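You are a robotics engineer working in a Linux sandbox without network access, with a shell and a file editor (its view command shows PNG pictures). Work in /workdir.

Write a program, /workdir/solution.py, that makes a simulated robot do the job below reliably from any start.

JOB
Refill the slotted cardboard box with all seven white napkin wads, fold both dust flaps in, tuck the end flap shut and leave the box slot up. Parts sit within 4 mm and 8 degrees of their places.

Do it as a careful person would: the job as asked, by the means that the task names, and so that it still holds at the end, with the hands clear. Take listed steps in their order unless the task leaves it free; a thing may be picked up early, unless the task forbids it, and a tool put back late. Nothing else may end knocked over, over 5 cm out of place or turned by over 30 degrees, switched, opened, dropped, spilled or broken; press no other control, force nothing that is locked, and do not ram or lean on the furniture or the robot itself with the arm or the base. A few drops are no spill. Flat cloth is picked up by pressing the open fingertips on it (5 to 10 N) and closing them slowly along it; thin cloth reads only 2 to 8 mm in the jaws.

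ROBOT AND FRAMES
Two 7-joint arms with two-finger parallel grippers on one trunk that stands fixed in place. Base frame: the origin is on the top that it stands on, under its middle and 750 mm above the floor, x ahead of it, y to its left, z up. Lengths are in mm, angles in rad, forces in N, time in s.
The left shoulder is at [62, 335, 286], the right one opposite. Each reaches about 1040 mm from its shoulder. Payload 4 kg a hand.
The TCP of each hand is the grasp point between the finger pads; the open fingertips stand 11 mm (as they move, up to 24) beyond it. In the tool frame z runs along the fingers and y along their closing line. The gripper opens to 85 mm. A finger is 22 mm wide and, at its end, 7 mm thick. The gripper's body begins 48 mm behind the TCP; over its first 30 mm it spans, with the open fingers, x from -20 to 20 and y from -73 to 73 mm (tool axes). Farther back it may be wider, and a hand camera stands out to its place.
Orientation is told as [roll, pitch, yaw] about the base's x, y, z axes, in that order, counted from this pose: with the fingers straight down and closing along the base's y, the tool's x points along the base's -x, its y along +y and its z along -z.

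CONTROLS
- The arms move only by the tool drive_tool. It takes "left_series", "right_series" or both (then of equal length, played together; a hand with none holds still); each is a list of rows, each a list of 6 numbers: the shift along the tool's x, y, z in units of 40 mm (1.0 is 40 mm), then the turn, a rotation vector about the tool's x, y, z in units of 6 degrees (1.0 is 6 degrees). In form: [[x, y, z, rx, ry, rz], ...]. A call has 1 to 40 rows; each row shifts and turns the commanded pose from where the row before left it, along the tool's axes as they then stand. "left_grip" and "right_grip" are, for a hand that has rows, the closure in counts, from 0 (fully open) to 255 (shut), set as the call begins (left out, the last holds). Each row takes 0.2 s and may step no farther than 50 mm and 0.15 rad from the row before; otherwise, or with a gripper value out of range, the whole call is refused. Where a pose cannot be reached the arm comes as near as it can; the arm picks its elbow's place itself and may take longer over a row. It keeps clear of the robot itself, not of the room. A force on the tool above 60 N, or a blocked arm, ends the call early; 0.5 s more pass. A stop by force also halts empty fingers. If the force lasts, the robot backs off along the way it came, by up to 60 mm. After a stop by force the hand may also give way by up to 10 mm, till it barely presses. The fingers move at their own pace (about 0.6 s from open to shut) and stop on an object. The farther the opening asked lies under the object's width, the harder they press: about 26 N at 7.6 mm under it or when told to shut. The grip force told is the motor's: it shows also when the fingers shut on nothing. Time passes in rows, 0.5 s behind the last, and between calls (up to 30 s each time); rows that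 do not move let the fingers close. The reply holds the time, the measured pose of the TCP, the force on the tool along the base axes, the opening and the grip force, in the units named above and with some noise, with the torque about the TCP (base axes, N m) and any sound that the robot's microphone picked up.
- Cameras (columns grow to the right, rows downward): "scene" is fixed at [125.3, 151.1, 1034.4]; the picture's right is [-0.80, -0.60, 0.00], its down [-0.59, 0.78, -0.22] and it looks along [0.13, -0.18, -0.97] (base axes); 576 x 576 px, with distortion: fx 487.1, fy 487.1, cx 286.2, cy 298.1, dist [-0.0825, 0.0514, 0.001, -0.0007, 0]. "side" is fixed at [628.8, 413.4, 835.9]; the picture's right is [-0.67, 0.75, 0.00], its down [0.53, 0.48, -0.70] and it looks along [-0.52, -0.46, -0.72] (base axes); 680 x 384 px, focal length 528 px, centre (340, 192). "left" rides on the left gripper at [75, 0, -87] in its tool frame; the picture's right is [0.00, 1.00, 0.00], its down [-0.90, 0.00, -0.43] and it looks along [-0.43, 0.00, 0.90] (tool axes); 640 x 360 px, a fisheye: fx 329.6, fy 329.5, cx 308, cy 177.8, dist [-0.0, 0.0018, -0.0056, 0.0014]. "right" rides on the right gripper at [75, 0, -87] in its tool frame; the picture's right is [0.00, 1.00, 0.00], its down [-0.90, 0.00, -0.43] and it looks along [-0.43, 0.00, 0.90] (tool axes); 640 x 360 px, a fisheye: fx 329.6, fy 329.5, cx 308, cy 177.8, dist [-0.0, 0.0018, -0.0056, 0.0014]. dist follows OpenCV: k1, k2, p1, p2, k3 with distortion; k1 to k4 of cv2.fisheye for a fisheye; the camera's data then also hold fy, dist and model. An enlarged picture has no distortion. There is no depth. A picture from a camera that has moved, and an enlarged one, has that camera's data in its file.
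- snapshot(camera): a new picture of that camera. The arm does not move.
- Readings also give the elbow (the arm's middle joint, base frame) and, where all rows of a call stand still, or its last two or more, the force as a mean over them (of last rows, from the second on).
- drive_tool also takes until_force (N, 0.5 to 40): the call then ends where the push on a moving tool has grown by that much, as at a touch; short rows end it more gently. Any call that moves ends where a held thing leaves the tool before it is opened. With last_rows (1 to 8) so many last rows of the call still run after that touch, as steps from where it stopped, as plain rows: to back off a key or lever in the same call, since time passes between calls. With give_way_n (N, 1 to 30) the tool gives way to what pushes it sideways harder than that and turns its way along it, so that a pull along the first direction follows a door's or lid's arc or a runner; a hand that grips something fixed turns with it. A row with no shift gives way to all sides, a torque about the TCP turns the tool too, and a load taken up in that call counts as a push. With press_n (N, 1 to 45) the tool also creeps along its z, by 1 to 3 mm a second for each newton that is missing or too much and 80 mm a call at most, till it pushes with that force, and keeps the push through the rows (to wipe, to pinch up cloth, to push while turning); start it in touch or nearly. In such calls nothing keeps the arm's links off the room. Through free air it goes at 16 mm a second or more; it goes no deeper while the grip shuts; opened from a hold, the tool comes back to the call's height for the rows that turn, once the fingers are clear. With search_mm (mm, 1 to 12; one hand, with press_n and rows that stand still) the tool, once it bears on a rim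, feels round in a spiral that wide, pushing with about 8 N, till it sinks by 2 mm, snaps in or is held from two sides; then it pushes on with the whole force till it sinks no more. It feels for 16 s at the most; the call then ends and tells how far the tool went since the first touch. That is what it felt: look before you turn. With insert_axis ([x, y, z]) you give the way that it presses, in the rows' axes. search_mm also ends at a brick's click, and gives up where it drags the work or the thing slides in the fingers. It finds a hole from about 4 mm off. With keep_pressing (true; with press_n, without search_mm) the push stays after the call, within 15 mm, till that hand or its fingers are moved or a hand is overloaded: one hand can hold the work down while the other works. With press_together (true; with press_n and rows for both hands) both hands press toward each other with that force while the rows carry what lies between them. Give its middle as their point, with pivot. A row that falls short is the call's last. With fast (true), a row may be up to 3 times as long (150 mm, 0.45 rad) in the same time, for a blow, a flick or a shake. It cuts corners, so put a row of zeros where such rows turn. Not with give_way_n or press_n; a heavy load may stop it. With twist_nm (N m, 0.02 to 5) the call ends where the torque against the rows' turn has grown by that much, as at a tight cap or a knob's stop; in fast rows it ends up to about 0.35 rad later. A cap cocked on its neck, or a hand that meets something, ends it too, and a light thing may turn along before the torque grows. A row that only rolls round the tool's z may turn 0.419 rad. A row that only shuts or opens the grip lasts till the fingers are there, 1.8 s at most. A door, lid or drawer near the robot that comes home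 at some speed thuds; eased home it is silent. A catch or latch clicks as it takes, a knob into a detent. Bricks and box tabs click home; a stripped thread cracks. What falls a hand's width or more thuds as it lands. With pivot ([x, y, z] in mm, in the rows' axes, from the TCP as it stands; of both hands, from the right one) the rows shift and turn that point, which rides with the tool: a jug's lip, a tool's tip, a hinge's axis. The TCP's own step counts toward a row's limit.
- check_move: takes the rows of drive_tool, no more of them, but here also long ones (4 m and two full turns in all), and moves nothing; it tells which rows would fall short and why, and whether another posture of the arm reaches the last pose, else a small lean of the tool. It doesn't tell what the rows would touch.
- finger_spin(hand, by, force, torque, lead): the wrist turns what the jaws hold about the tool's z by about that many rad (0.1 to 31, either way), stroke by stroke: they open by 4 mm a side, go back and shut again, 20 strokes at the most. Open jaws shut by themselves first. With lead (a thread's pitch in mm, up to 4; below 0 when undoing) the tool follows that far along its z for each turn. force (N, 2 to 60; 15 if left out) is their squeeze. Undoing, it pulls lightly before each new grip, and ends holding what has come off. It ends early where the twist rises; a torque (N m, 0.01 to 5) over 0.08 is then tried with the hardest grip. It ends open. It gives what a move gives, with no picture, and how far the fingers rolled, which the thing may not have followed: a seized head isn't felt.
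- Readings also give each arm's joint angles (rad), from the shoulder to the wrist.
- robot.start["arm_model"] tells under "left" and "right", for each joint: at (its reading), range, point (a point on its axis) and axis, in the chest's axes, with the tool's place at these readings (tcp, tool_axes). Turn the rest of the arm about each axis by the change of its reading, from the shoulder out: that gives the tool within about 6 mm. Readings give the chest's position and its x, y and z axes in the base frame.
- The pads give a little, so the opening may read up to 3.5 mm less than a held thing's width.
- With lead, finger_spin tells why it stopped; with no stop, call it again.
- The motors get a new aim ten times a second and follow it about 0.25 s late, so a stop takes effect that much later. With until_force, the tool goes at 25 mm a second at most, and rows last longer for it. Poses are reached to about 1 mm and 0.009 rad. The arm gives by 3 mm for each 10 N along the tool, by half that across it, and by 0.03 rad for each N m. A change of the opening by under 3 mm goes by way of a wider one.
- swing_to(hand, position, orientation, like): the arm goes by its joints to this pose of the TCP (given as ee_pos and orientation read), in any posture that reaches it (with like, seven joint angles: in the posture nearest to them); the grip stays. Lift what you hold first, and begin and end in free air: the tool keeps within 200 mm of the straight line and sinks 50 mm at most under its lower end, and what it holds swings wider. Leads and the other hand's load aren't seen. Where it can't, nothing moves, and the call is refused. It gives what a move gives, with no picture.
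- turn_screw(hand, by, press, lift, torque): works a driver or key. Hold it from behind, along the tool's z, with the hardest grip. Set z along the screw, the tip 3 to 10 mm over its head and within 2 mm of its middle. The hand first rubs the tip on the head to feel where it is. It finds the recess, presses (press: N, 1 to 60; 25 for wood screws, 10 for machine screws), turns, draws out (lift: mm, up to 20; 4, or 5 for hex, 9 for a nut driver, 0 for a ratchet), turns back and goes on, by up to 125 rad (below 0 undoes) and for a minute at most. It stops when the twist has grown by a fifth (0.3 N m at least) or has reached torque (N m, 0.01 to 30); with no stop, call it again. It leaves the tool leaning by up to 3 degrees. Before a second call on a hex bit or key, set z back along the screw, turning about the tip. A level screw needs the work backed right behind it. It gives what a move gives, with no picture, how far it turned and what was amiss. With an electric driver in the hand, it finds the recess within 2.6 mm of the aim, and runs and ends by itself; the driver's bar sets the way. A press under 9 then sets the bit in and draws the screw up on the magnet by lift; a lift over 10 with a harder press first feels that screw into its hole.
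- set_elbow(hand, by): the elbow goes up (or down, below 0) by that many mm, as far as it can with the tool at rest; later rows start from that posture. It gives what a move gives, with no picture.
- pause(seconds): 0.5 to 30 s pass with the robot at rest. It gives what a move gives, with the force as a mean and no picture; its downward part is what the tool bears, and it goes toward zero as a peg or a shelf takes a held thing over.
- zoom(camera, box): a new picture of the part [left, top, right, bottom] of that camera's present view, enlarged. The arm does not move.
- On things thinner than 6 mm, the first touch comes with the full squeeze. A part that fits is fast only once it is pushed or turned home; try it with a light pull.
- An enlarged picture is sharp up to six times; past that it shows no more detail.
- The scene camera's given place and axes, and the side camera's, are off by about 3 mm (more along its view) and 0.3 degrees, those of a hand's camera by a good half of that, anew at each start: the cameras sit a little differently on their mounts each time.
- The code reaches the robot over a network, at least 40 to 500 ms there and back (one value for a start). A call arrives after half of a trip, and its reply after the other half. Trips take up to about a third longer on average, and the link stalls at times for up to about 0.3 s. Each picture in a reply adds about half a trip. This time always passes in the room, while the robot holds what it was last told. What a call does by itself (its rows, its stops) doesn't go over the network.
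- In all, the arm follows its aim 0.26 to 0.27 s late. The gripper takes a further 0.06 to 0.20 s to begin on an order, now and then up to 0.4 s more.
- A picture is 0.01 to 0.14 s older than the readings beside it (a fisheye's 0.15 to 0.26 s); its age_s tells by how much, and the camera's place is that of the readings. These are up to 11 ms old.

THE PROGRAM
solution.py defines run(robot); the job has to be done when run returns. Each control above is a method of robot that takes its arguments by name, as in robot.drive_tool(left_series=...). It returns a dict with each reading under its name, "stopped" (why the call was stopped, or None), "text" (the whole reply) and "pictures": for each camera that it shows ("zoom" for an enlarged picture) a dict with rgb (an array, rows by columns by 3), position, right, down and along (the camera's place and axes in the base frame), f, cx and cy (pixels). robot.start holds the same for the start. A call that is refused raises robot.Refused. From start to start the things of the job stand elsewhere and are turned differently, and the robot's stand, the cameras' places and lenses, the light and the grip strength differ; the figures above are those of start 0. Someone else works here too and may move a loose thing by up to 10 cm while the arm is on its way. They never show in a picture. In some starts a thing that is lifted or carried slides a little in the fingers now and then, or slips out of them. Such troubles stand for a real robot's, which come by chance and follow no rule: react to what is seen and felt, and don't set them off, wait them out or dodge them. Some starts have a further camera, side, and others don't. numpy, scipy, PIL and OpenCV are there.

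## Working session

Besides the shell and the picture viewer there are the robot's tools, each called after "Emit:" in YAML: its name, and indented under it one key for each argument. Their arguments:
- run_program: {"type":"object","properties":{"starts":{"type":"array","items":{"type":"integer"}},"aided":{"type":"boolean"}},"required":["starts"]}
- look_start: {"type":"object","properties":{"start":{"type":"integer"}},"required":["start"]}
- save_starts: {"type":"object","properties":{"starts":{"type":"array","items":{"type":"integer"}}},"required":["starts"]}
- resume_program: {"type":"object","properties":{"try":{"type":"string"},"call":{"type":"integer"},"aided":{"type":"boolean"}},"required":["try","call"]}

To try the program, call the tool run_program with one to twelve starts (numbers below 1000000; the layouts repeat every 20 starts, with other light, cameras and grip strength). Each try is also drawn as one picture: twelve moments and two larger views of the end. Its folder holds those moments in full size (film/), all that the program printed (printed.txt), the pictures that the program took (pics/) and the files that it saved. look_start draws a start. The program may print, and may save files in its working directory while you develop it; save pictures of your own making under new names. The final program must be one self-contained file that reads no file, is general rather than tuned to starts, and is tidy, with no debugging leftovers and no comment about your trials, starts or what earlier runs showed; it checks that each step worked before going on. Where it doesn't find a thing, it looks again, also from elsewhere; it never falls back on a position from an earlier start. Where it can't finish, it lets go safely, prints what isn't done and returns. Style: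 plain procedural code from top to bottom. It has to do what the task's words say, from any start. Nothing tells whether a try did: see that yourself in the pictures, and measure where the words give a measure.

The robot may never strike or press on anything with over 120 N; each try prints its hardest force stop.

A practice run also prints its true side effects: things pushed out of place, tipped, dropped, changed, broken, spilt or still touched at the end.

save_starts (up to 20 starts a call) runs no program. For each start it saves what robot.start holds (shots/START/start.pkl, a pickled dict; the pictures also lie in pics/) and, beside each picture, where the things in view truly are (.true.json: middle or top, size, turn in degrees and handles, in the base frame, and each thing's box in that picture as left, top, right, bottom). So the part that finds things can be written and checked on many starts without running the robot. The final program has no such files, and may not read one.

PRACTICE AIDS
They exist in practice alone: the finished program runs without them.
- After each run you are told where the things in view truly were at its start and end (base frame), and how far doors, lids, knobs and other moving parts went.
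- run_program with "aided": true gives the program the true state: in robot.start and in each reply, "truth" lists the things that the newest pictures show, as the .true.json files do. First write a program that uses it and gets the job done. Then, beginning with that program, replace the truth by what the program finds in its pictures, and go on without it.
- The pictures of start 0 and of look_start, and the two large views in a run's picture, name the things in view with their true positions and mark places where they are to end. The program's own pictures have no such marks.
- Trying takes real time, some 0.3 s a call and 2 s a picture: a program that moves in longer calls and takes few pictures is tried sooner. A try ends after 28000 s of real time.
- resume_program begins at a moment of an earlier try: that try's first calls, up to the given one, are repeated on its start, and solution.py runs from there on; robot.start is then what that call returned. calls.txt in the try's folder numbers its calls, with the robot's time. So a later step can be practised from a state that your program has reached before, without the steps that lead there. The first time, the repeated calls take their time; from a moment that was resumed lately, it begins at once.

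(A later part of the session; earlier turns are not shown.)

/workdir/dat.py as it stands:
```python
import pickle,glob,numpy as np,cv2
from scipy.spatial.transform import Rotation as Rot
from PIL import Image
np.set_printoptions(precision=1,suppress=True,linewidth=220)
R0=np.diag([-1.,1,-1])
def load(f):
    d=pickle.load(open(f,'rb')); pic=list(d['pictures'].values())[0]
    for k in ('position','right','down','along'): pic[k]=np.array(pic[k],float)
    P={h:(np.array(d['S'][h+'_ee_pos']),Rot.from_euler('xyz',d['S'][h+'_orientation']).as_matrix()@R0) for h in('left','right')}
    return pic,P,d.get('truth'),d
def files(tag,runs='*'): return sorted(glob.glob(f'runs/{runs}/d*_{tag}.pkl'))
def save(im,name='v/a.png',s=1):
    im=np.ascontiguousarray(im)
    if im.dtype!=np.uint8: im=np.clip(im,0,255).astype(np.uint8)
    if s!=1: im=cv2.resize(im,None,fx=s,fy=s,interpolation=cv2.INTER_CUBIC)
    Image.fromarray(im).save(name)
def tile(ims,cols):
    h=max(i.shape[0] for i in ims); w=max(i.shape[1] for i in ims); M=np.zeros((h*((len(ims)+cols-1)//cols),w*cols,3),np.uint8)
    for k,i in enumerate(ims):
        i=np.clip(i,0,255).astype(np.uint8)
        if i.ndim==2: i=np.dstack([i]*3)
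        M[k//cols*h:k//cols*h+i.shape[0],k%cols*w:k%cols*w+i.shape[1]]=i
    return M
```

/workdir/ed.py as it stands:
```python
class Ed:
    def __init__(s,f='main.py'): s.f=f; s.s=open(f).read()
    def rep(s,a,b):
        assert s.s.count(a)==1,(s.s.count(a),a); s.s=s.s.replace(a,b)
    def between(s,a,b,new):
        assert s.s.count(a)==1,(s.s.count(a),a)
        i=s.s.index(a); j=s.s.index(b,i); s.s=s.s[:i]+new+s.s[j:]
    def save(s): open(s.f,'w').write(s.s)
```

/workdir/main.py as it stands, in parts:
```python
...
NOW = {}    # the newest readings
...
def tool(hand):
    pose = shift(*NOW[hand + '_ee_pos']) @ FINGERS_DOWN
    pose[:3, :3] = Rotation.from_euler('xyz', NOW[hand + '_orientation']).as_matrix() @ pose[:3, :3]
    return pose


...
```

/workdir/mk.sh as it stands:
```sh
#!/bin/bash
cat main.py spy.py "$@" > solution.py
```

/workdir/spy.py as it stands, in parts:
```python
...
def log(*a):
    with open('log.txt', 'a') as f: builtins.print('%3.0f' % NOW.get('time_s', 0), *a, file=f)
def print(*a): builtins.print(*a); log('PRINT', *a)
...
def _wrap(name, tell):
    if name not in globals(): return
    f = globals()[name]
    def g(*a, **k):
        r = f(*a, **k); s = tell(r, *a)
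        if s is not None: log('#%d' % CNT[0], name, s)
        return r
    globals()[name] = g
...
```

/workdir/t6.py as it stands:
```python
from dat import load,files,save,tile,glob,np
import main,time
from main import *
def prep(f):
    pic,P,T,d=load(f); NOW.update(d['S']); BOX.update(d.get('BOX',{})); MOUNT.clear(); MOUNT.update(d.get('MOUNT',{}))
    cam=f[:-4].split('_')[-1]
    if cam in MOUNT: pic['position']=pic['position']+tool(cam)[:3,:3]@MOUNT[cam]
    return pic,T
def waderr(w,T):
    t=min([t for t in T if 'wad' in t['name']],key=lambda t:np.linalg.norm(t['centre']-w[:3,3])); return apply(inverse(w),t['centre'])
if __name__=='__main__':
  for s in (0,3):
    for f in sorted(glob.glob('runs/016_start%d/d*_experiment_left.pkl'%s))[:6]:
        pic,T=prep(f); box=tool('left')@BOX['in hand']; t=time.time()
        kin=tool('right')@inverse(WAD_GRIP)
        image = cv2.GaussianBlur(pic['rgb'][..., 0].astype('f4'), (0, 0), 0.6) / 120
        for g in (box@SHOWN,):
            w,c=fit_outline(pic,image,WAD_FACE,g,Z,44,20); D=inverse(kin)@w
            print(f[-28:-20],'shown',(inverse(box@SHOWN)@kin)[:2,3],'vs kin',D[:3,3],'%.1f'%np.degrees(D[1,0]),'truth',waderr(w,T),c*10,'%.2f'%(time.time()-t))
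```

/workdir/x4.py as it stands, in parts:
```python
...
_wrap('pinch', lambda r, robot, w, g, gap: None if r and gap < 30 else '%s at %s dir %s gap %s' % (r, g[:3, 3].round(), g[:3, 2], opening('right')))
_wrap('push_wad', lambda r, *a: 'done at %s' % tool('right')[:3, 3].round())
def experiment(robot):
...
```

View /workdir/v/a.png

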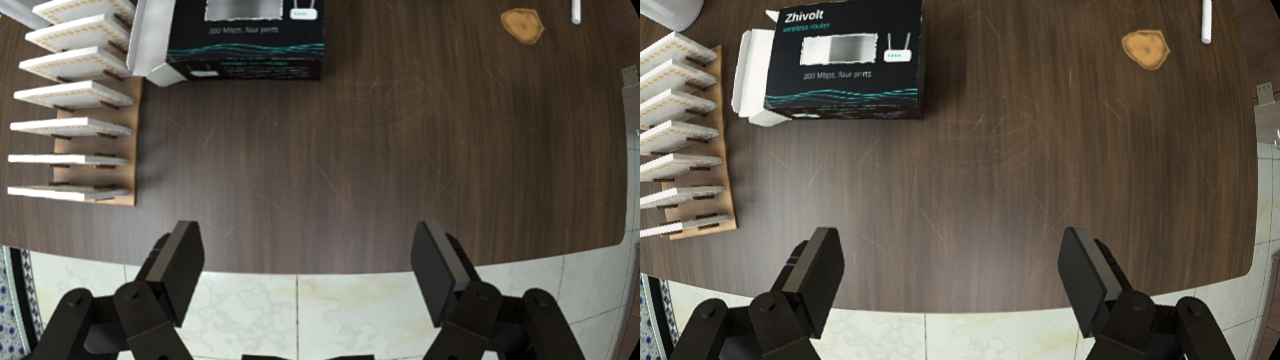

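```bash
cd /workdir && python3 - <<'E'
from ed import Ed
e=Ed('spy.py')
e.rep("_wrap('push_wad', lambda r, *a: 'done at %s' % tool('right')[:3, 3].round())","_wrap('push_wad', lambda r, robot, p: '%s dir %s to %s' % (p[0][:3, 3].round(), p[0][:3, 2], p[-1][:2, 3].round()))")
e.save()
E
cat > lg.sh <<'E'
#!/bin/bash
r=$1; shift
for d in $(ls -d runs/${r}_start* | sort -V); do echo == $d; cut -c1-${W:-170} $d/log.txt | grep -v -e calibrate -e grip_box -e 'standing 7 fallen \[\] true \[\]' -e 'heard: thud$' -e 'put_wad_back gap 2' -e 'put_wad_back gap 0' -e 'release_box l.*as much' -e 'measure_held_wad off' -e 'end_flap_angle 4' -e 'seam_width [5-8]' -e 'PRINT The box is filled' | awk '{k=$3 $4 $5 $6 $7 $8 $9 $10; if (c[k]++<1) print}' | head -${N:-45}; done
E
sed -i 's/^SEED = .*/SEED = 2; ND = 3/' x4.py; ./mk.sh x4.py
```

```text
Traceback (most recent call last):
  File "<stdin>", line 3, in <module>
  File "/workdir/ed.py", line 4, in rep
    assert s.s.count(a)==1,(s.s.count(a),a); s.s=s.s.replace(a,b)
           ^^^^^^^^^^^^^^^
AssertionError: (0, "_wrap('push_wad', lambda r, *a: 'done at %s' % tool('right')[:3, 3].round())")
```

Emit:
run_program:
  starts: [51,52,53,54]
  aided: true

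```text
start 51: the program ran to its end; ended at 731 s after 319 calls; force stops 0; side effects: none; picture: runs/044_start51/film.png
truly, at the start (base frame, mm): slotted cardboard box middle [180.0, 81.0, 41.0], turned 88.0 degrees; white napkin wad middle [397.0, -166.0, 61.0], turned 87.0 degrees; white napkin wad middle [355.0, -164.0, 61.0], turned 87.0 degrees; white napkin wad middle [313.0, -161.0, 61.0], turned 87.0 degrees; white napkin wad middle [271.0, -159.0, 61.0], turned 87.0 degrees; white napkin wad middle [229.0, -156.0, 61.0], turned 87.0 degrees; white napkin wad middle [187.0, -154.0, 61.0], turned 87.0 degrees; white napkin wad middle [145.0, -153.0, 61.0], turned 87.0 degrees; front dust flap middle [244.0, -27.0, 39.0], turned to 111.5 degrees (shut 0.0, open 120.0)
truly, at the end (base frame, mm): slotted cardboard box middle [179.0, 80.0, 41.0], turned 88.0 degrees; white napkin wad middle [171.0, 93.0, 6.0], turned -92.0 degrees; white napkin wad middle [180.0, 93.0, 15.0], turned -92.0 degrees; white napkin wad middle [188.0, 92.0, 23.0], turned -92.0 degrees; white napkin wad middle [188.0, 92.0, 31.0], turned -92.0 degrees; white napkin wad middle [184.0, 93.0, 40.0], turned 88.0 degrees; white napkin wad middle [183.0, 93.0, 48.0], turned -92.0 degrees; white napkin wad middle [189.0, 92.0, 57.0], turned -92.0 degrees; tuck tab middle [176.0, -2.0, 79.0], turned to 3.1 degrees (shut 0.0, open 80.0); box end flap middle [176.0, -11.0, 42.0], turned to -0.0 degrees (shut 0.0, open 90.0); rear dust flap middle [133.0, -7.0, 39.0], turned to 1.5 degrees (shut 0.0, open 120.0); wooden peg rack middle [216.0, -170.0, 28.0], turned 98.0 degrees; artificial rose bunch middle [-157.0, 195.0, 129.0], turned 90.0 degrees; flower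 pot middle [-178.0, 172.0, 40.0], turned 102.0 degrees
truly, parts that move: front dust flap turns from 0 (shut) to 120 (open) degrees: 111.5 at the start, 0.9 to 111.6 on the way, 1.5 at the end; box end flap turns from 0 (shut) to 90 (open) degrees: 60.7 at the start, -0 to 75.1 on the way, -0 at the end; tuck tab turns from 0 (shut) to 80 (open) degrees: 42.2 at the start, -25.1 to 44.9 on the way, 3.1 at the end; rear dust flap turns from 0 (shut) to 120 (open) degrees: 111.5 at the start, 1 to 111.6 on the way, 1.5 at the end
The box is filled, shut and lies slot up.

start 52: the program ran to its end; ended at 1457 s after 742 calls; force stops 0; side effects: wad on the floor; picture: runs/044_start52/film.png
truly, at the start (base frame, mm): slotted cardboard box middle [230.0, 30.0, 41.0], turned 88.0 degrees; white napkin wad middle [444.0, -231.0, 61.0], turned 108.0 degrees; white napkin wad middle [404.0, -243.0, 61.0], turned 108.0 degrees; white napkin wad middle [364.0, -256.0, 61.0], turned 108.0 degrees; white napkin wad middle [324.0, -269.0, 61.0], turned 108.0 degrees; white napkin wad middle [284.0, -282.0, 61.0], turned 108.0 degrees; white napkin wad middle [244.0, -295.0, 61.0], turned 108.0 degrees; white napkin wad middle [204.0, -307.0, 61.0], turned 108.0 degrees; front dust flap middle [293.0, -78.0, 39.0], turned to 111.0 degrees (shut 0.0, open 120.0); tuck tab middle [224.0, -129.0, 46.0], turned to 45.0 degrees (shut 0.0, open 80.0); box end flap middle [225.0, -94.0, 20.0], turned to 61.4 degrees (shut 0.0, open 90.0); wooden peg rack middle [324.0, -269.0, 28.0], turned 108.0 degrees
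truly, at the end (base frame, mm): slotted cardboard box middle [229.0, 33.0, 41.0], turned 88.0 degrees; white napkin wad middle [224.0, 46.0, 6.0], turned -92.0 degrees; white napkin wad middle [237.0, 45.0, 15.0], turned -92.0 degrees; white napkin wad middle [597.0, -3.0, -746.0], turned -147.0 degrees; white napkin wad middle [227.0, 46.0, 23.0], turned -92.0 degrees; white napkin wad middle [231.0, 46.0, 48.0], turned 88.0 degrees; white napkin wad middle [223.0, 46.0, 32.0], turned -92.0 degrees; white napkin wad middle [230.0, 46.0, 40.0], turned -92.0 degrees; front dust flap middle [289.0, -76.0, 39.0], turned to 100.9 degrees (shut 0.0, open 120.0); rear dust flap middle [161.0, -71.0, 39.0], turned to 100.9 degrees (shut 0.0, open 120.0); box end flap middle [224.0, -94.0, 14.0], turned to 70.7 degrees (shut 0.0, open 90.0); wooden peg rack middle [310.0, -268.0, 28.0], turned 111.0 degrees; tuck tab middle [223.0, -132.0, 34.0], turned to 44.9 degrees (shut 0.0, open 80.0); artificial rose bunch middle [-106.0, 145.0, 129.0], turned 90.0 degrees; flower pot middle [-128.0, 122.0, 40.0], turned 102.0 degrees
truly, parts that move: front dust flap turns from 0 (shut) to 120 (open) degrees: 111 at the start, 100.9 to 111 on the way, 100.9 at the end; tuck tab turns from 0 (shut) to 80 (open) degrees: 45 at the start, 44.9 to 45 on the way, 44.9 at the end; box end flap turns from 0 (shut) to 90 (open) degrees: 61.4 at the start, 61.4 to 70.7 on the way, 70.7 at the end; rear dust flap turns from 0 (shut) to 120 (open) degrees: 111.1 at the start, 100.9 to 111.1 on the way, 100.9 at the end
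Stopped: no further wad could be taken. Not done: filling the box, folding the dust flaps, tucking the end flap, leaving the box slot up.

start 53: the program ran to its end; ended at 1136 s after 599 calls; force stops 0; side effects: wad on the floor; wad on the floor; picture: runs/044_start53/film.png
truly, at the start (base frame, mm): slotted cardboard box middle [180.0, 80.0, 41.0], turned 88.0 degrees; white napkin wad middle [390.0, -168.0, 61.0], turned 88.0 degrees; white napkin wad middle [348.0, -167.0, 61.0], turned 88.0 degrees; white napkin wad middle [306.0, -166.0, 61.0], turned 88.0 degrees; white napkin wad middle [264.0, -164.0, 61.0], turned 88.0 degrees; white napkin wad middle [222.0, -163.0, 61.0], turned 88.0 degrees; white napkin wad middle [180.0, -162.0, 61.0], turned 88.0 degrees; white napkin wad middle [138.0, -160.0, 61.0], turned 88.0 degrees; front dust flap middle [243.0, -28.0, 39.0], turned to 111.0 degrees (shut 0.0, open 120.0); wooden peg rack middle [264.0, -164.0, 28.0], turned 88.0 degrees; tuck tab middle [174.0, -79.0, 46.0], turned to 45.0 degrees (shut 0.0, open 80.0); box end flap middle [175.0, -44.0, 20.0], turned to 61.4 degrees (shut 0.0, open 90.0); rear dust flap middle [109.0, -23.0, 39.0], turned to 111.1 degrees (shut 0.0, open 120.0)
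truly, at the end (base frame, mm): slotted cardboard box middle [181.0, 82.0, 41.0], turned 88.0 degrees; white napkin wad middle [173.0, 95.0, 6.0], turned -92.0 degrees; white napkin wad middle [190.0, 94.0, 15.0], turned -92.0 degrees; white napkin wad middle [606.0, 24.0, -739.0], turned 66.0 degrees; white napkin wad middle [543.0, -20.0, -746.0], turned 99.0 degrees; white napkin wad middle [189.0, 94.0, 23.0], turned -92.0 degrees; white napkin wad middle [185.0, 94.0, 32.0], turned -92.0 degrees; white napkin wad middle [188.0, 94.0, 40.0], turned -92.0 degrees; rear dust flap middle [114.0, -23.0, 39.0], turned to 101.3 degrees (shut 0.0, open 120.0); front dust flap middle [242.0, -27.0, 39.0], turned to 101.3 degrees (shut 0.0, open 120.0); box end flap middle [177.0, -45.0, 15.0], turned to 70.3 degrees (shut 0.0, open 90.0); tuck tab middle [176.0, -83.0, 35.0], turned to 44.9 degrees (shut 0.0, open 80.0); wooden peg rack middle [265.0, -164.0, 28.0], turned 90.0 degrees; artificial rose bunch middle [-156.0, 195.0, 129.0], turned 90.0 degrees; flower pot middle [-178.0, 172.0, 40.0], turned 102.0 degrees
truly, parts that move: front dust flap turns from 0 (shut) to 120 (open) degrees: 111 at the start, 101.3 to 120.3 on the way, 101.3 at the end; tuck tab turns from 0 (shut) to 80 (open) degrees: 45 at the start, 44.9 to 45 on the way, 44.9 at the end; box end flap turns from 0 (shut) to 90 (open) degrees: 61.4 at the start, 61.4 to 70.3 on the way, 70.3 at the end; rear dust flap turns from 0 (shut) to 120 (open) degrees: 111.1 at the start, 101.3 to 129.2 on the way, 101.3 at the end
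Stopped: no further wad could be taken. Not done: filling the box, folding the dust flaps, tucking the end flap, leaving the box slot up.

start 54: the program ran to its end; ended at 823 s after 421 calls; force stops 0; side effects: none; picture: runs/044_start54/film.png
truly, at the start (base frame, mm): slotted cardboard box middle [230.0, 30.0, 41.0], turned 88.0 degrees; white napkin wad middle [439.0, -238.0, 61.0], turned 101.0 degrees; white napkin wad middle [398.0, -246.0, 61.0], turned 101.0 degrees; white napkin wad middle [357.0, -254.0, 61.0], turned 101.0 degrees; white napkin wad middle [315.0, -261.0, 61.0], turned 101.0 degrees; white napkin wad middle [274.0, -269.0, 61.0], turned 101.0 degrees; white napkin wad middle [233.0, -277.0, 61.0], turned 101.0 degrees; white napkin wad middle [191.0, -285.0, 61.0], turned 101.0 degrees; front dust flap middle [293.0, -78.0, 39.0], turned to 111.0 degrees (shut 0.0, open 120.0); wooden peg rack middle [315.0, -261.0, 28.0], turned 101.0 degrees; tuck tab middle [224.0, -129.0, 46.0], turned to 45.0 degrees (shut 0.0, open 80.0); box end flap middle [225.0, -94.0, 20.0], turned to 61.4 degrees (shut 0.0, open 90.0)
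truly, at the end (base frame, mm): slotted cardboard box middle [230.0, 33.0, 41.0], turned 88.0 degrees; white napkin wad middle [237.0, 46.0, 6.0], turned -92.0 degrees; white napkin wad middle [235.0, 46.0, 15.0], turned -92.0 degrees; white napkin wad middle [227.0, 46.0, 23.0], turned -92.0 degrees; white napkin wad middle [234.0, 46.0, 48.0], turned 88.0 degrees; white napkin wad middle [235.0, 46.0, 57.0], turned 88.0 degrees; white napkin wad middle [238.0, 45.0, 31.0], turned -92.0 degrees; white napkin wad middle [222.0, 46.0, 40.0], turned -92.0 degrees; tuck tab middle [227.0, -49.0, 79.0], turned to 3.1 degrees (shut 0.0, open 80.0); box end flap middle [227.0, -58.0, 42.0], turned to -0.0 degrees (shut 0.0, open 90.0); front dust flap middle [271.0, -57.0, 39.0], turned to 1.5 degrees (shut 0.0, open 120.0); rear dust flap middle [183.0, -54.0, 39.0], turned to 1.5 degrees (shut 0.0, open 120.0); wooden peg rack middle [309.0, -261.0, 28.0], turned 103.0 degrees; artificial rose bunch middle [-106.0, 145.0, 129.0], turned 90.0 degrees; flower pot middle [-128.0, 122.0, 40.0], turned 102.0 degrees
truly, parts that move: front dust flap turns from 0 (shut) to 120 (open) degrees: 111 at the start, 1.5 to 111 on the way, 1.5 at the end; tuck tab turns from 0 (shut) to 80 (open) degrees: 45 at the start, -27.5 to 45 on the way, 3.1 at the end; box end flap turns from 0 (shut) to 90 (open) degrees: 61.4 at the start, -0 to 75 on the way, -0 at the end; rear dust flap turns from 0 (shut) to 120 (open) degrees: 111.1 at the start, 1.5 to 111.1 on the way, 1.5 at the end
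The box is filled, shut and lies slot up.
```

```bash
cd /workdir; grep -n "push_wad" spy.py x4.py; W=200 N=40 ./lg.sh 044
```

```text
x4.py:18:_wrap('push_wad', lambda r, *a: 'done at %s' % tool('right')[:3, 3].round())
== runs/044_start51
274 DROPPED 4 1.39
301 #141 survey standing 1 fallen [[238.0, -169.0, 83.0]] true [(239, -168, 81, 138, 54)]
301 #142 make_room l [330. 448. 161.] F [ 0.3  0.6 -0.7] gap 47.9 [-1.2  1.7 -1.9  1.6  0.7  2.   3.1]  left hand out of reach, approached as far as the arm can: row 10 (row 10: joint 6, 7 at its end 
337 #150 set_fingers r [ 274. -234.   92.] F [2.6 1.8 7.1] gap 13.2   
342 #151 pinch True at [ 272. -234.   89.] dir [-0.3  0.7 -0.7] gap 8.3
364 GRIP 5 [60. 42.] 18
423 #186 survey standing 2 fallen [] true []
444 DROPPED 6 0.58
494 DROPPED 7 1.32
521 #243 make_room l [331. 448. 159.] F [-0.2  0.  -1.7] gap 47.9 [-1.2  1.7 -1.9  1.6  0.7  2.   3.1]  left hand out of reach, approached as far as the arm can: row 10 (row 10: joint 6, 7 at its end 
690 #305 push_tab_in r [255. 190. 216.] F [0.8 0.2 0. ] gap 19.4  stopped in row 5 (right hand): the held thing left the tool; the commanded pose is now the measured one 
730 END bo -0 fr 2 re 2 tu 3 1.0 2.1 3.1 4.0 4.1 5.1 5.1 5.1 6.1 7.1
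== runs/044_start52
163 DROPPED 2 1.85
188 #102 survey standing 4 fallen [[379.0, -47.0, 6.0]] true [(379, -47, 4, 59, 180)]
253 DROPPED 4 2.67
287 #150 survey standing 2 fallen [[243.0, 82.0, 82.0], [379.0, -47.0, 6.0]] true [(379, -47, 4, 59, 180), (243, 82, 80, 125, 121)]
287 #151 make_room l [331. 450. 164.] F [-0.7  0.7 -1. ] gap 47.9 [-1.2  1.7 -1.9  1.6  0.7  2.1  3.1]  left hand out of reach, approached as far as the arm can: row 10 (row 10: joint 6, 7 at its end 
322 #160 pinch False at [254. 115. 146.] dir [-0.6  0.1 -0.8] gap 41.7
338 #165 make_room l [330. 450. 164.] F [-0.1  0.1 -0.8] gap 47.9 [-1.2  1.7 -1.9  1.6  0.7  2.   3.1]  left hand out of reach, approached as far as the arm can: row 1 (row 1: joint 6, 7 at its end (1
359 #182 survey r [428. 122. 279.] F [-0.2  0.5 -0.5] gap 0.0 [ 1.   1.   0.1  0.4 -3.  -2.   0.7]  right hand out of reach, approached as far as the arm can: row 4 (row 4: joint 5, 6 at its end (1 is
365 #185 survey standing 2 fallen [[378.0, -48.0, 6.0], [235.0, 116.0, 5.0]] true [(379, -47, 4, 59, 180), (236, 116, 4, 118, 180)]
484 #241 survey standing 0 fallen [[379.0, -47.0, 6.0], [235.0, 116.0, 4.0]] true [(379, -47, 4, 59, 180), (236, 116, 4, 118, 180)]
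484 #242 make_room l [333. 448. 160.] F [ 0.4  0.2 -1.1] gap 47.9 [-1.2  1.7 -1.9  1.6  0.8  2.1  3.1]  left hand out of reach, approached as far as the arm can: row 10 (row 10: joint 6, 7 at its end 
510 #246 push_wad done at [442.   4. 270.]
514 #248 make_room l [332. 449. 162.] F [ 0.6  1.  -1.2] gap 47.9 [-1.2  1.7 -1.9  1.6  0.7  2.   3.1]  left hand out of reach, approached as far as the arm can: row 1 (row 1: joint 6, 7 at its end (1
535 #265 survey r [430. 121. 278.] F [ 0.4 -0.1 -0.2] gap 0.0 [ 1.   1.   0.2  0.4 -3.1 -2.   0.7]  right hand out of reach, approached as far as the arm can: row 4 (row 4: joint 5, 6 at its end (1 is
541 #268 survey standing 0 fallen [[527.0, 28.0, 6.0], [235.0, 116.0, 5.0]] true [(527, 28, 4, 19, 180), (236, 116, 4, 118, 180)]
541 #269 make_room l [332. 450. 162.] F [-0.5  0.1 -1.8] gap 47.9 [-1.2  1.7 -1.9  1.6  0.7  2.   3.1]  left hand out of reach, approached as far as the arm can: row 1 (row 1: joint 6, 7 at its end (1
562 #272 push_wad done at [451.   5. 272.]
576 #276 make_room l [332. 450. 163.] F [ 0.3  0.3 -2.4] gap 47.9 [-1.2  1.7 -1.9  1.6  0.7  2.   3.1]  left hand out of reach, approached as far as the arm can: row 1 (row 1: joint 6, 7 at its end (1
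602 #296 survey standing 0 fallen [[536.0, 29.0, 7.0], [235.0, 116.0, 6.0]] true [(537, 29, 4, 15, 180), (236, 116, 4, 118, 180)]
602 #297 make_room l [331. 451. 164.] F [ 0.1  0.9 -1.2] gap 47.9 [-1.2  1.7 -1.9  1.6  0.7  2.1  3.1]  left hand out of reach, approached as far as the arm can: row 1 (row 1: joint 6, 7 at its end (1
628 #300 push_wad done at [532.  23. 271.]
634 #303 make_room l [331. 451. 164.] F [ 0.9 -0.6 -2.2] gap 47.9 [-1.2  1.7 -1.9  1.6  0.7  2.1  3.1]  left hand out of reach, approached as far as the arm can: row 1 (row 1: joint 6, 7 at its end (1
655 #320 survey r [433.  84. 320.] F [-0.1 -0.6  0.8] gap 0.1 [ 1.   0.9  0.2  0.5 -3.1 -2.   0.8]  right hand out of reach, approached as far as the arm can: row 5 (row 5: joint 5, 6 at its end (1 is
661 #323 survey standing 0 fallen [[236.0, 116.0, 6.0], [444.0, 28.0, 6.0]] true [(537, 29, 4, 15, 180), (236, 116, 4, 118, 180)]
661 #324 make_room l [331. 451. 164.] F [-0.2 -0.9 -1. ] gap 47.9 [-1.2  1.7 -1.9  1.6  0.7  2.1  3.1]  left hand out of reach, approached as far as the arm can: row 1 (row 1: joint 6, 7 at its end (1
683 #327 push_wad r [461. 130.  20.] F [0.1 0.2 0.1] gap 60.3   heard: thud, thud
696 #329 push_wad done at [465. 131. 270.]
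703 #332 make_room l [330. 453. 165.] F [-0.3  0.4 -1.6] gap 47.9 [-1.2  1.7 -1.9  1.6  0.7  2.1  3.1]  left hand out of reach, approached as far as the arm can: row 1 (row 1: joint 6, 7 at its end (1
724 #349 survey r [432. 121. 278.] F [-0.2  0.7 -0.8] gap 0.0 [ 1.   1.   0.2  0.3 -3.1 -2.1  0.7]  right hand out of reach, approached as far as the arm can: row 4 (row 4: joint 5, 6 at its end (1 is
731 #352 survey standing 0 fallen [[533.0, 151.0, 6.0]] true [(597, -3, -746, -147, 0), (533, 150, 4, 90, 180)]
731 #353 make_room l [330. 452. 165.] F [-0.1  0.  -2.8] gap 47.9 [-1.2  1.7 -1.9  1.6  0.7  2.1  3.1]  left hand out of reach, approached as far as the arm can: row 1 (row 1: joint 6, 7 at its end (1
762 #360 pinch True at [579.  79.   9.] dir [-0.4  0.7 -0.6] gap 8.2
776 GRIP 7 [72.4 46. ] 60
782 DROPPED 7 0.70
803 #387 survey standing 1 fallen [] true [(597, -3, -746, -147, 0), (320, -229, 61, -96, 102)]
803 #388 make_room l [332. 448. 162.] F [-0.7 -0.2 -0.6] gap 47.9 [-1.2  1.7 -1.9  1.6  0.7  2.   3.1]  left hand out of reach, approached as far as the arm can: row 10 (row 10: joint 6, 7 at its end 
812 #390 measure_wad None [ 6.6 11.9  0.3  0.4 10.5  7.1]
814 #392 make_room l [331. 448. 163.] F [ 0.   0.9 -2.1] gap 47.9 [-1.2  1.7 -1.9  1.6  0.7  2.   3.1]  left hand out of reach, approached as far as the arm can: row 1 (row 1: joint 6, 7 at its end (1
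835 #409 survey r [428. 123. 279.] F [ 0.7  0.1 -0.7] gap 0.1 [ 1.   1.   0.2  0.3 -3.1 -2.1  0.7]  right hand out of reach, approached as far as the arm can: row 4 (row 4: joint 5, 6 at its end (1 is
842 #413 make_room l [331. 449. 164.] F [-0.3 -1.2 -1.2] gap 47.9 [-1.2  1.7 -1.9  1.6  0.7  2.   3.1]  left hand out of reach, approached as far as the arm can: row 1 (row 1: joint 6, 7 at its end (1
== runs/044_start53
 40 #31 hold_box_up l [267. 212. 121.] F [0.3 0.4 0.1] gap 0.0  stopped in row 9 (left hand): the held thing left the tool; the commanded pose is now the measured one 
233 DROPPED 2 1.72
255 #142 survey standing 4 fallen [[295.0, 24.0, 3.0]] true [(295, 25, 4, 108, 180)]
276 DROPPED 3 1.98
298 #171 survey standing 3 fallen [[273.0, 5.0, 11.0]] true [(295, 25, 4, 108, 180), (273, 6, 13, 93, 180)]
392 DROPPED 6 1.07
412 #235 survey standing 1 fallen [[160.0, -266.0, 79.0], [273.0, 5.0, 13.0]] true [(295, 25, 4, 108, 180), (273, 6, 13, 93, 180), (160, -264, 80, -90, 89)]
412 #236 make_room l [332. 450. 163.] F [ 0.2  0.3 -1.2] gap 47.7 [-1.2  1.7 -1.9  1.6  0.7  2.1  3.1]  left hand out of reach, approached as far as the arm can: row 10 (row 10: joint 6, 7 at its end 
446 #244 pinch True at [ 157. -231.  144.] dir [ 0.1 -0.9 -0.4] gap 8.4
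468 GRIP 7 [60. 42.] 18
515 #279 survey standing 0 fallen [[273.0, 5.0, 12.0]] true [(295, 25, 4, 108, 180), (273, 6, 13, 93, 180)]
515 #280 make_room l [330. 452. 164.] F [-0.5  1.1 -1.3] gap 47.7 [-1.2  1.7 -1.9  1.6  0.7  2.   3.1]  left hand out of reach, approached as far as the arm can: row 10 (row 10: joint 6, 7 at its end 
544 #284 push_wad done at [414.   2. 269.]
550 #287 make_room l [330. 454. 165.] F [-0.3  0.  -1.6] gap 47.7 [-1.2  1.7 -1.9  1.6  0.7  2.   3.1]  left hand out of reach, approached as far as the arm can: row 1 (row 1: joint 6, 7 at its end (1
569 #304 survey r [426. 121. 279.] F [0.  0.5 1.2] gap 0.0 [ 1.   1.   0.2  0.4 -3.1 -2.1  0.7]  right hand out of reach, approached as far as the arm can: row 4 (row 4: joint 5, 6 at its end (1 is at
574 #307 survey standing 0 fallen [[485.0, 13.0, 13.0]] true [(481, 27, 4, 90, 180), (485, 14, 13, 85, 180)]
574 #308 make_room l [330. 454. 165.] F [-0.1 -0.5 -1.3] gap 47.7 [-1.2  1.7 -1.9  1.6  0.7  2.   3.1]  left hand out of reach, approached as far as the arm can: row 1 (row 1: joint 6, 7 at its end (1
622 #319 pinch False at [525. -62.  14.] dir [-0.4  0.9 -0.3] gap 41.7
636 #323 make_room l [330. 454. 165.] F [ 0.3  0.4 -0.8] gap 47.7 [-1.2  1.7 -1.9  1.6  0.7  2.   3.1]  left hand out of reach, approached as far as the arm can: row 1 (row 1: joint 6, 7 at its end (1
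660 #343 survey standing 0 fallen [[484.0, 11.0, 13.0]] true [(479, 26, 4, 91, 180), (484, 11, 13, 86, 180)]
660 #344 make_room l [330. 454. 165.] F [-0.5  0.1 -0.7] gap 47.7 [-1.2  1.7 -1.9  1.6  0.7  2.   3.1]  left hand out of reach, approached as far as the arm can: row 1 (row 1: joint 6, 7 at its end (1
682 #347 push_wad done at [462.  13. 271.]
688 #350 make_room l [330. 455. 166.] F [ 0.5  0.1 -1.4] gap 47.7 [-1.2  1.7 -1.9  1.6  0.7  2.   3.1]  left hand out of reach, approached as far as the arm can: row 1 (row 1: joint 6, 7 at its end (1
707 #367 survey r [433.  84. 320.] F [-0.6 -0.8  0.7] gap 0.0 [ 1.   0.9  0.2  0.4 -3.1 -2.1  0.7]  right hand out of reach, approached as far as the arm can: row 5 (row 5: joint 5, 6 at its end (1 is
712 #370 survey standing 0 fallen [[392.0, 12.0, 12.0]] true [(392, 28, 4, 90, 180), (391, 12, 13, 89, 180)]
712 #371 make_room l [330. 455. 166.] F [ 0.7  0.  -1.8] gap 47.7 [-1.2  1.7 -1.9  1.6  0.7  2.   3.1]  left hand out of reach, approached as far as the arm can: row 1 (row 1: joint 6, 7 at its end (1
733 #374 push_wad done at [417.  12. 271.]
739 #377 make_room l [330. 455. 166.] F [-0.4  0.3 -1.1] gap 47.7 [-1.2  1.7 -1.9  1.6  0.7  2.   3.1]  left hand out of reach, approached as far as the arm can: row 1 (row 1: joint 6, 7 at its end (1
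758 #394 survey r [437. 118. 278.] F [ 0.2 -0.9  0.4] gap 0.0 [ 1.   1.   0.2  0.3 -3.1 -2.   0.7]  right hand out of reach, approached as far as the arm can: row 4 (row 4: joint 5, 6 at its end (1 is
764 #397 survey standing 0 fallen [[485.0, 12.0, 13.0]] true [(485, 28, 4, 90, 180), (485, 13, 13, 90, 180)]
764 #398 make_room l [330. 454. 166.] F [-0.2  0.9 -1.3] gap 47.7 [-1.2  1.7 -1.9  1.6  0.7  2.   3.1]  left hand out of reach, approached as far as the arm can: row 1 (row 1: joint 6, 7 at its end (1
790 #405 pinch r [526. -48.  58.] F [-0.9 -1.6  3. ] gap 20.0  stopped in row 5 (right hand): the held thing left the tool; the commanded pose is now the measured one 
792 #407 pinch r [526. -49.  46.] F [-0.5 -0.6  1.6] gap 20.7  stopped in row 5 (right hand): the force on the tool changed by as much as was asked; the commanded pose now l 
799 #409 pinch False at [525. -49.  16.] dir [-0.   0.8 -0.6] gap 42.4
810 #413 make_room l [328. 455. 166.] F [-0.3  0.  -1.8] gap 47.7 [-1.2  1.7 -1.9  1.6  0.7  2.   3.1]  left hand out of reach, approached as far as the arm can: row 1 (row 1: joint 6, 7 at its end (1
834 #433 survey standing 0 fallen [[484.0, 7.0, 13.0]] true [(484, 28, 4, 91, 180), (484, 7, 13, 90, 180)]
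834 #434 make_room l [328. 455. 166.] F [-0.2 -0.2 -1.6] gap 47.7 [-1.2  1.7 -1.9  1.6  0.7  2.   3.1]  left hand out of reach, approached as far as the arm can: row 1 (row 1: joint 6, 7 at its end (1
858 #437 push_wad done at [459. -17. 271.]
864 #440 make_room l [328. 455. 166.] F [-0.1  0.  -1.3] gap 47.7 [-1.2  1.7 -1.9  1.6  0.7  2.   3.1]  left hand out of reach, approached as far as the arm can: row 1 (row 1: joint 6, 7 at its end (1
882 #457 survey r [444.  83. 317.] F [0.7 0.1 0.4] gap 0.2 [ 1.   0.9  0.2  0.4 -3.1 -2.1  0.8]  right hand out of reach, approached as far as the arm can: row 5 (row 5: joint 5, 6 at its end (1 is at
== runs/044_start54
 58 #38 survey standing 8 fallen [] true []
 64 #40 measure_wad None [ 0.2  0.1 -0.1 -0.   5.3  0.3]
186 DROPPED 3 0.82
203 #124 survey standing 4 fallen [] true []
222 DROPPED 4 1.41
243 #153 survey standing 3 fallen [[213.0, -122.0, 9.0]] true [(214, -122, 9, 131, 3)]
264 DROPPED 5 2.43
294 #183 survey standing 2 fallen [[212.0, -122.0, 9.0], [338.0, 74.0, 3.0]] true [(214, -122, 9, 131, 3), (339, 74, 4, 67, 180)]
399 #237 survey standing 0 fallen [[213.0, -122.0, 9.0], [338.0, 74.0, 4.0]] true [(214, -121, 9, 132, 3), (339, 74, 4, 67, 180)]
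399 #238 make_room l [330. 451. 161.] F [ 0.1  0.4 -1.4] gap 48.2 [-1.2  1.7 -1.9  1.6  0.7  2.   3.1]  left hand out of reach, approached as far as the arm can: row 10 (row 10: joint 6, 7 at its end 
411 #240 push_wad r [ 233. -101.   23.] F [-0.1  0.  -1.1] gap 59.9  stopped in row 29 (right hand): the force on the tool changed by as much as was asked; the commanded pose now  
420 #241 push_wad done at [ 230. -103.  271.]
427 #244 make_room l [330. 451. 162.] F [ 0.6 -0.9 -1.3] gap 48.2 [-1.2  1.7 -1.9  1.6  0.7  2.   3.1]  left hand out of reach, approached as far as the arm can: row 1 (row 1: joint 6, 7 at its end (1
444 #261 survey r [431. 120. 279.] F [1.6 0.5 0.5] gap 0.2 [ 1.   1.   0.2  0.3 -3.1 -2.1  0.7]  right hand out of reach, approached as far as the arm can: row 4 (row 4: joint 5, 6 at its end (1 is at
450 #264 survey standing 0 fallen [[293.0, -95.0, 6.0], [338.0, 73.0, 4.0]] true [(294, -95, 4, 103, 0), (339, 74, 4, 67, 180)]
450 #265 make_room l [330. 452. 162.] F [ 0.2  1.2 -2. ] gap 48.2 [-1.2  1.7 -1.9  1.6  0.7  2.   3.1]  left hand out of reach, approached as far as the arm can: row 1 (row 1: joint 6, 7 at its end (1
480 #269 push_wad done at [463. -56. 271.]
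492 #273 make_room l [328. 453. 163.] F [-0.1  0.3 -0.8] gap 48.2 [-1.2  1.7 -1.9  1.6  0.7  2.1  3.1]  left hand out of reach, approached as far as the arm can: row 1 (row 1: joint 6, 7 at its end (1
514 #293 survey standing 0 fallen [[344.0, 81.0, 4.0], [530.0, -43.0, 4.0]] true [(531, -44, 4, 103, 0), (345, 81, 4, 73, 180)]
514 #294 make_room l [329. 453. 164.] F [ 0.4 -0.1 -1. ] gap 48.2 [-1.2  1.7 -1.9  1.6  0.7  2.   3.1]  left hand out of reach, approached as far as the arm can: row 1 (row 1: joint 6, 7 at its end (1
540 #300 set_fingers r [584. -93.  12.] F [-0.3 -0.4 11.1] gap 17.3   
545 #301 pinch True at [583. -94.   5.] dir [-0.2  0.9 -0.3] gap 8.6
560 GRIP 8 [62. 40.] 90
603 #333 survey standing 0 fallen [[344.0, 82.0, 3.0]] true [(345, 81, 4, 73, 180)]
603 #334 make_room l [331. 452. 162.] F [ 0.2 -0.6 -1.3] gap 48.2 [-1.2  1.7 -1.9  1.6  0.7  2.   3.1]  left hand out of reach, approached as far as the arm can: row 10 (row 10: joint 6, 7 at its end 
628 #338 push_wad done at [462.  77. 270.]
635 #341 make_room l [331. 452. 163.] F [ 0.5  0.3 -1.9] gap 48.2 [-1.2  1.7 -1.9  1.6  0.7  2.   3.1]  left hand out of reach, approached as far as the arm can: row 1 (row 1: joint 6, 7 at its end (1
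652 #358 survey r [437. 118. 276.] F [-1.1  0.   0.7] gap 0.0 [ 1.   1.   0.2  0.3 -3.1 -2.   0.7]  right hand out of reach, approached as far as the arm can: row 4 (row 4: joint 5, 6 at its end (1 is
657 #361 survey standing 0 fallen [[531.0, 81.0, 4.0]] true [(532, 81, 4, 90, 180)]
657 #362 make_room l [330. 452. 164.] F [-0.2  0.8 -1.4] gap 48.2 [-1.2  1.7 -1.9  1.6  0.7  2.   3.1]  left hand out of reach, approached as far as the arm can: row 1 (row 1: joint 6, 7 at its end (1
689 #369 pinch True at [576.   9.   6.] dir [-0.4  0.7 -0.6] gap 8.4
701 GRIP 9 [72.4 46. ] 60
823 END bo -0 fr 2 re 2 tu 3 1.0 2.1 3.0 3.1 3.0 3.1 4.0 5.0 6.1 7.0
```

```bash
cd /workdir && cat > t25.py <<'E'
from t6 import *
np.set_printoptions(precision=2)
for s in (51,52,53,54):
    fs=sorted(glob.glob('runs/044_start%d/d*_held_box_left.pkl'%s))
    for f in (fs[1],fs[3],fs[-6],fs[-2]):
        pic,T=prep(f); print(s,f[-22:-18],NOW['left_ee_pos'],NOW['left_joint angles'],NOW['left_elbow'])
f=sorted(glob.glob('runs/044_start54/d*_survey_right.pkl'))[-1]; prep(f); print(NOW['left_ee_pos'],NOW['left_joint angles'],NOW['left_elbow'])
E
python3 t25.py
```

```text
51 d048 [331.2, 290.4, 85.1] [-1.066, 1.595, -1.552, 1.861, 0.735, 1.449, 3.051] [252.7, 706.7, 280.9]
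51 d066 [331.2, 290.4, 85.1] [-1.066, 1.593, -1.55, 1.862, 0.735, 1.449, 3.051] [252.5, 704.7, 282.5]
51 d263 [330.8, 291.7, 85.4] [-1.026, 1.815, -1.808, 1.862, 0.887, 1.669, 2.833] [260.0, 686.5, 192.7]
51 d301 [330.8, 291.6, 85.4] [-1.028, 1.813, -1.808, 1.862, 0.887, 1.669, 2.833] [262.6, 688.0, 190.0]
52 d044 [333.1, 291.3, 85.6] [-1.061, 1.592, -1.548, 1.852, 0.73, 1.454, 3.061] [256.1, 704.7, 282.8]
52 d062 [333.0, 291.2, 85.6] [-1.061, 1.592, -1.548, 1.852, 0.73, 1.454, 3.061] [255.3, 704.1, 283.9]
52 d366 [331.0, 293.6, 85.6] [-1.035, 1.81, -1.801, 1.861, 0.883, 1.663, 2.843] [256.8, 689.7, 194.1]
52 d439 [330.6, 291.6, 86.2] [-1.03, 1.817, -1.806, 1.859, 0.88, 1.669, 2.84] [260.3, 690.0, 188.3]
53 d052 [331.0, 291.0, 84.7] [-1.068, 1.595, -1.55, 1.862, 0.735, 1.447, 3.056] [252.8, 705.3, 282.8]
53 d091 [331.1, 291.1, 84.7] [-1.07, 1.595, -1.55, 1.862, 0.735, 1.447, 3.058] [252.5, 707.5, 280.4]
53 d214 [331.0, 291.0, 84.3] [-1.068, 1.597, -1.548, 1.861, 0.733, 1.447, 3.061] [252.5, 702.9, 281.2]
53 d263 [330.4, 291.0, 84.8] [-1.033, 1.815, -1.803, 1.866, 0.887, 1.66, 2.833] [257.4, 688.8, 188.0]
54 d047 [330.2, 289.7, 84.9] [-1.066, 1.597, -1.545, 1.857, 0.726, 1.449, 3.063] [253.0, 702.6, 280.8]
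54 d065 [330.2, 289.7, 84.9] [-1.065, 1.597, -1.545, 1.857, 0.726, 1.447, 3.063] [254.1, 704.6, 282.7]
54 d373 [329.8, 452.4, 163.7] [-1.222, 1.667, -1.927, 1.567, 0.742, 2.044, 3.065] [191.6, 730.5, 251.1]
54 d404 [329.9, 292.7, 86.6] [-1.04, 1.805, -1.799, 1.868, 0.88, 1.655, 2.838] [253.1, 689.1, 194.8]
[331.0, 452.1, 163.1] [-1.218, 1.667, -1.927, 1.566, 0.745, 2.044, 3.067] [190.5, 729.6, 249.7]
```

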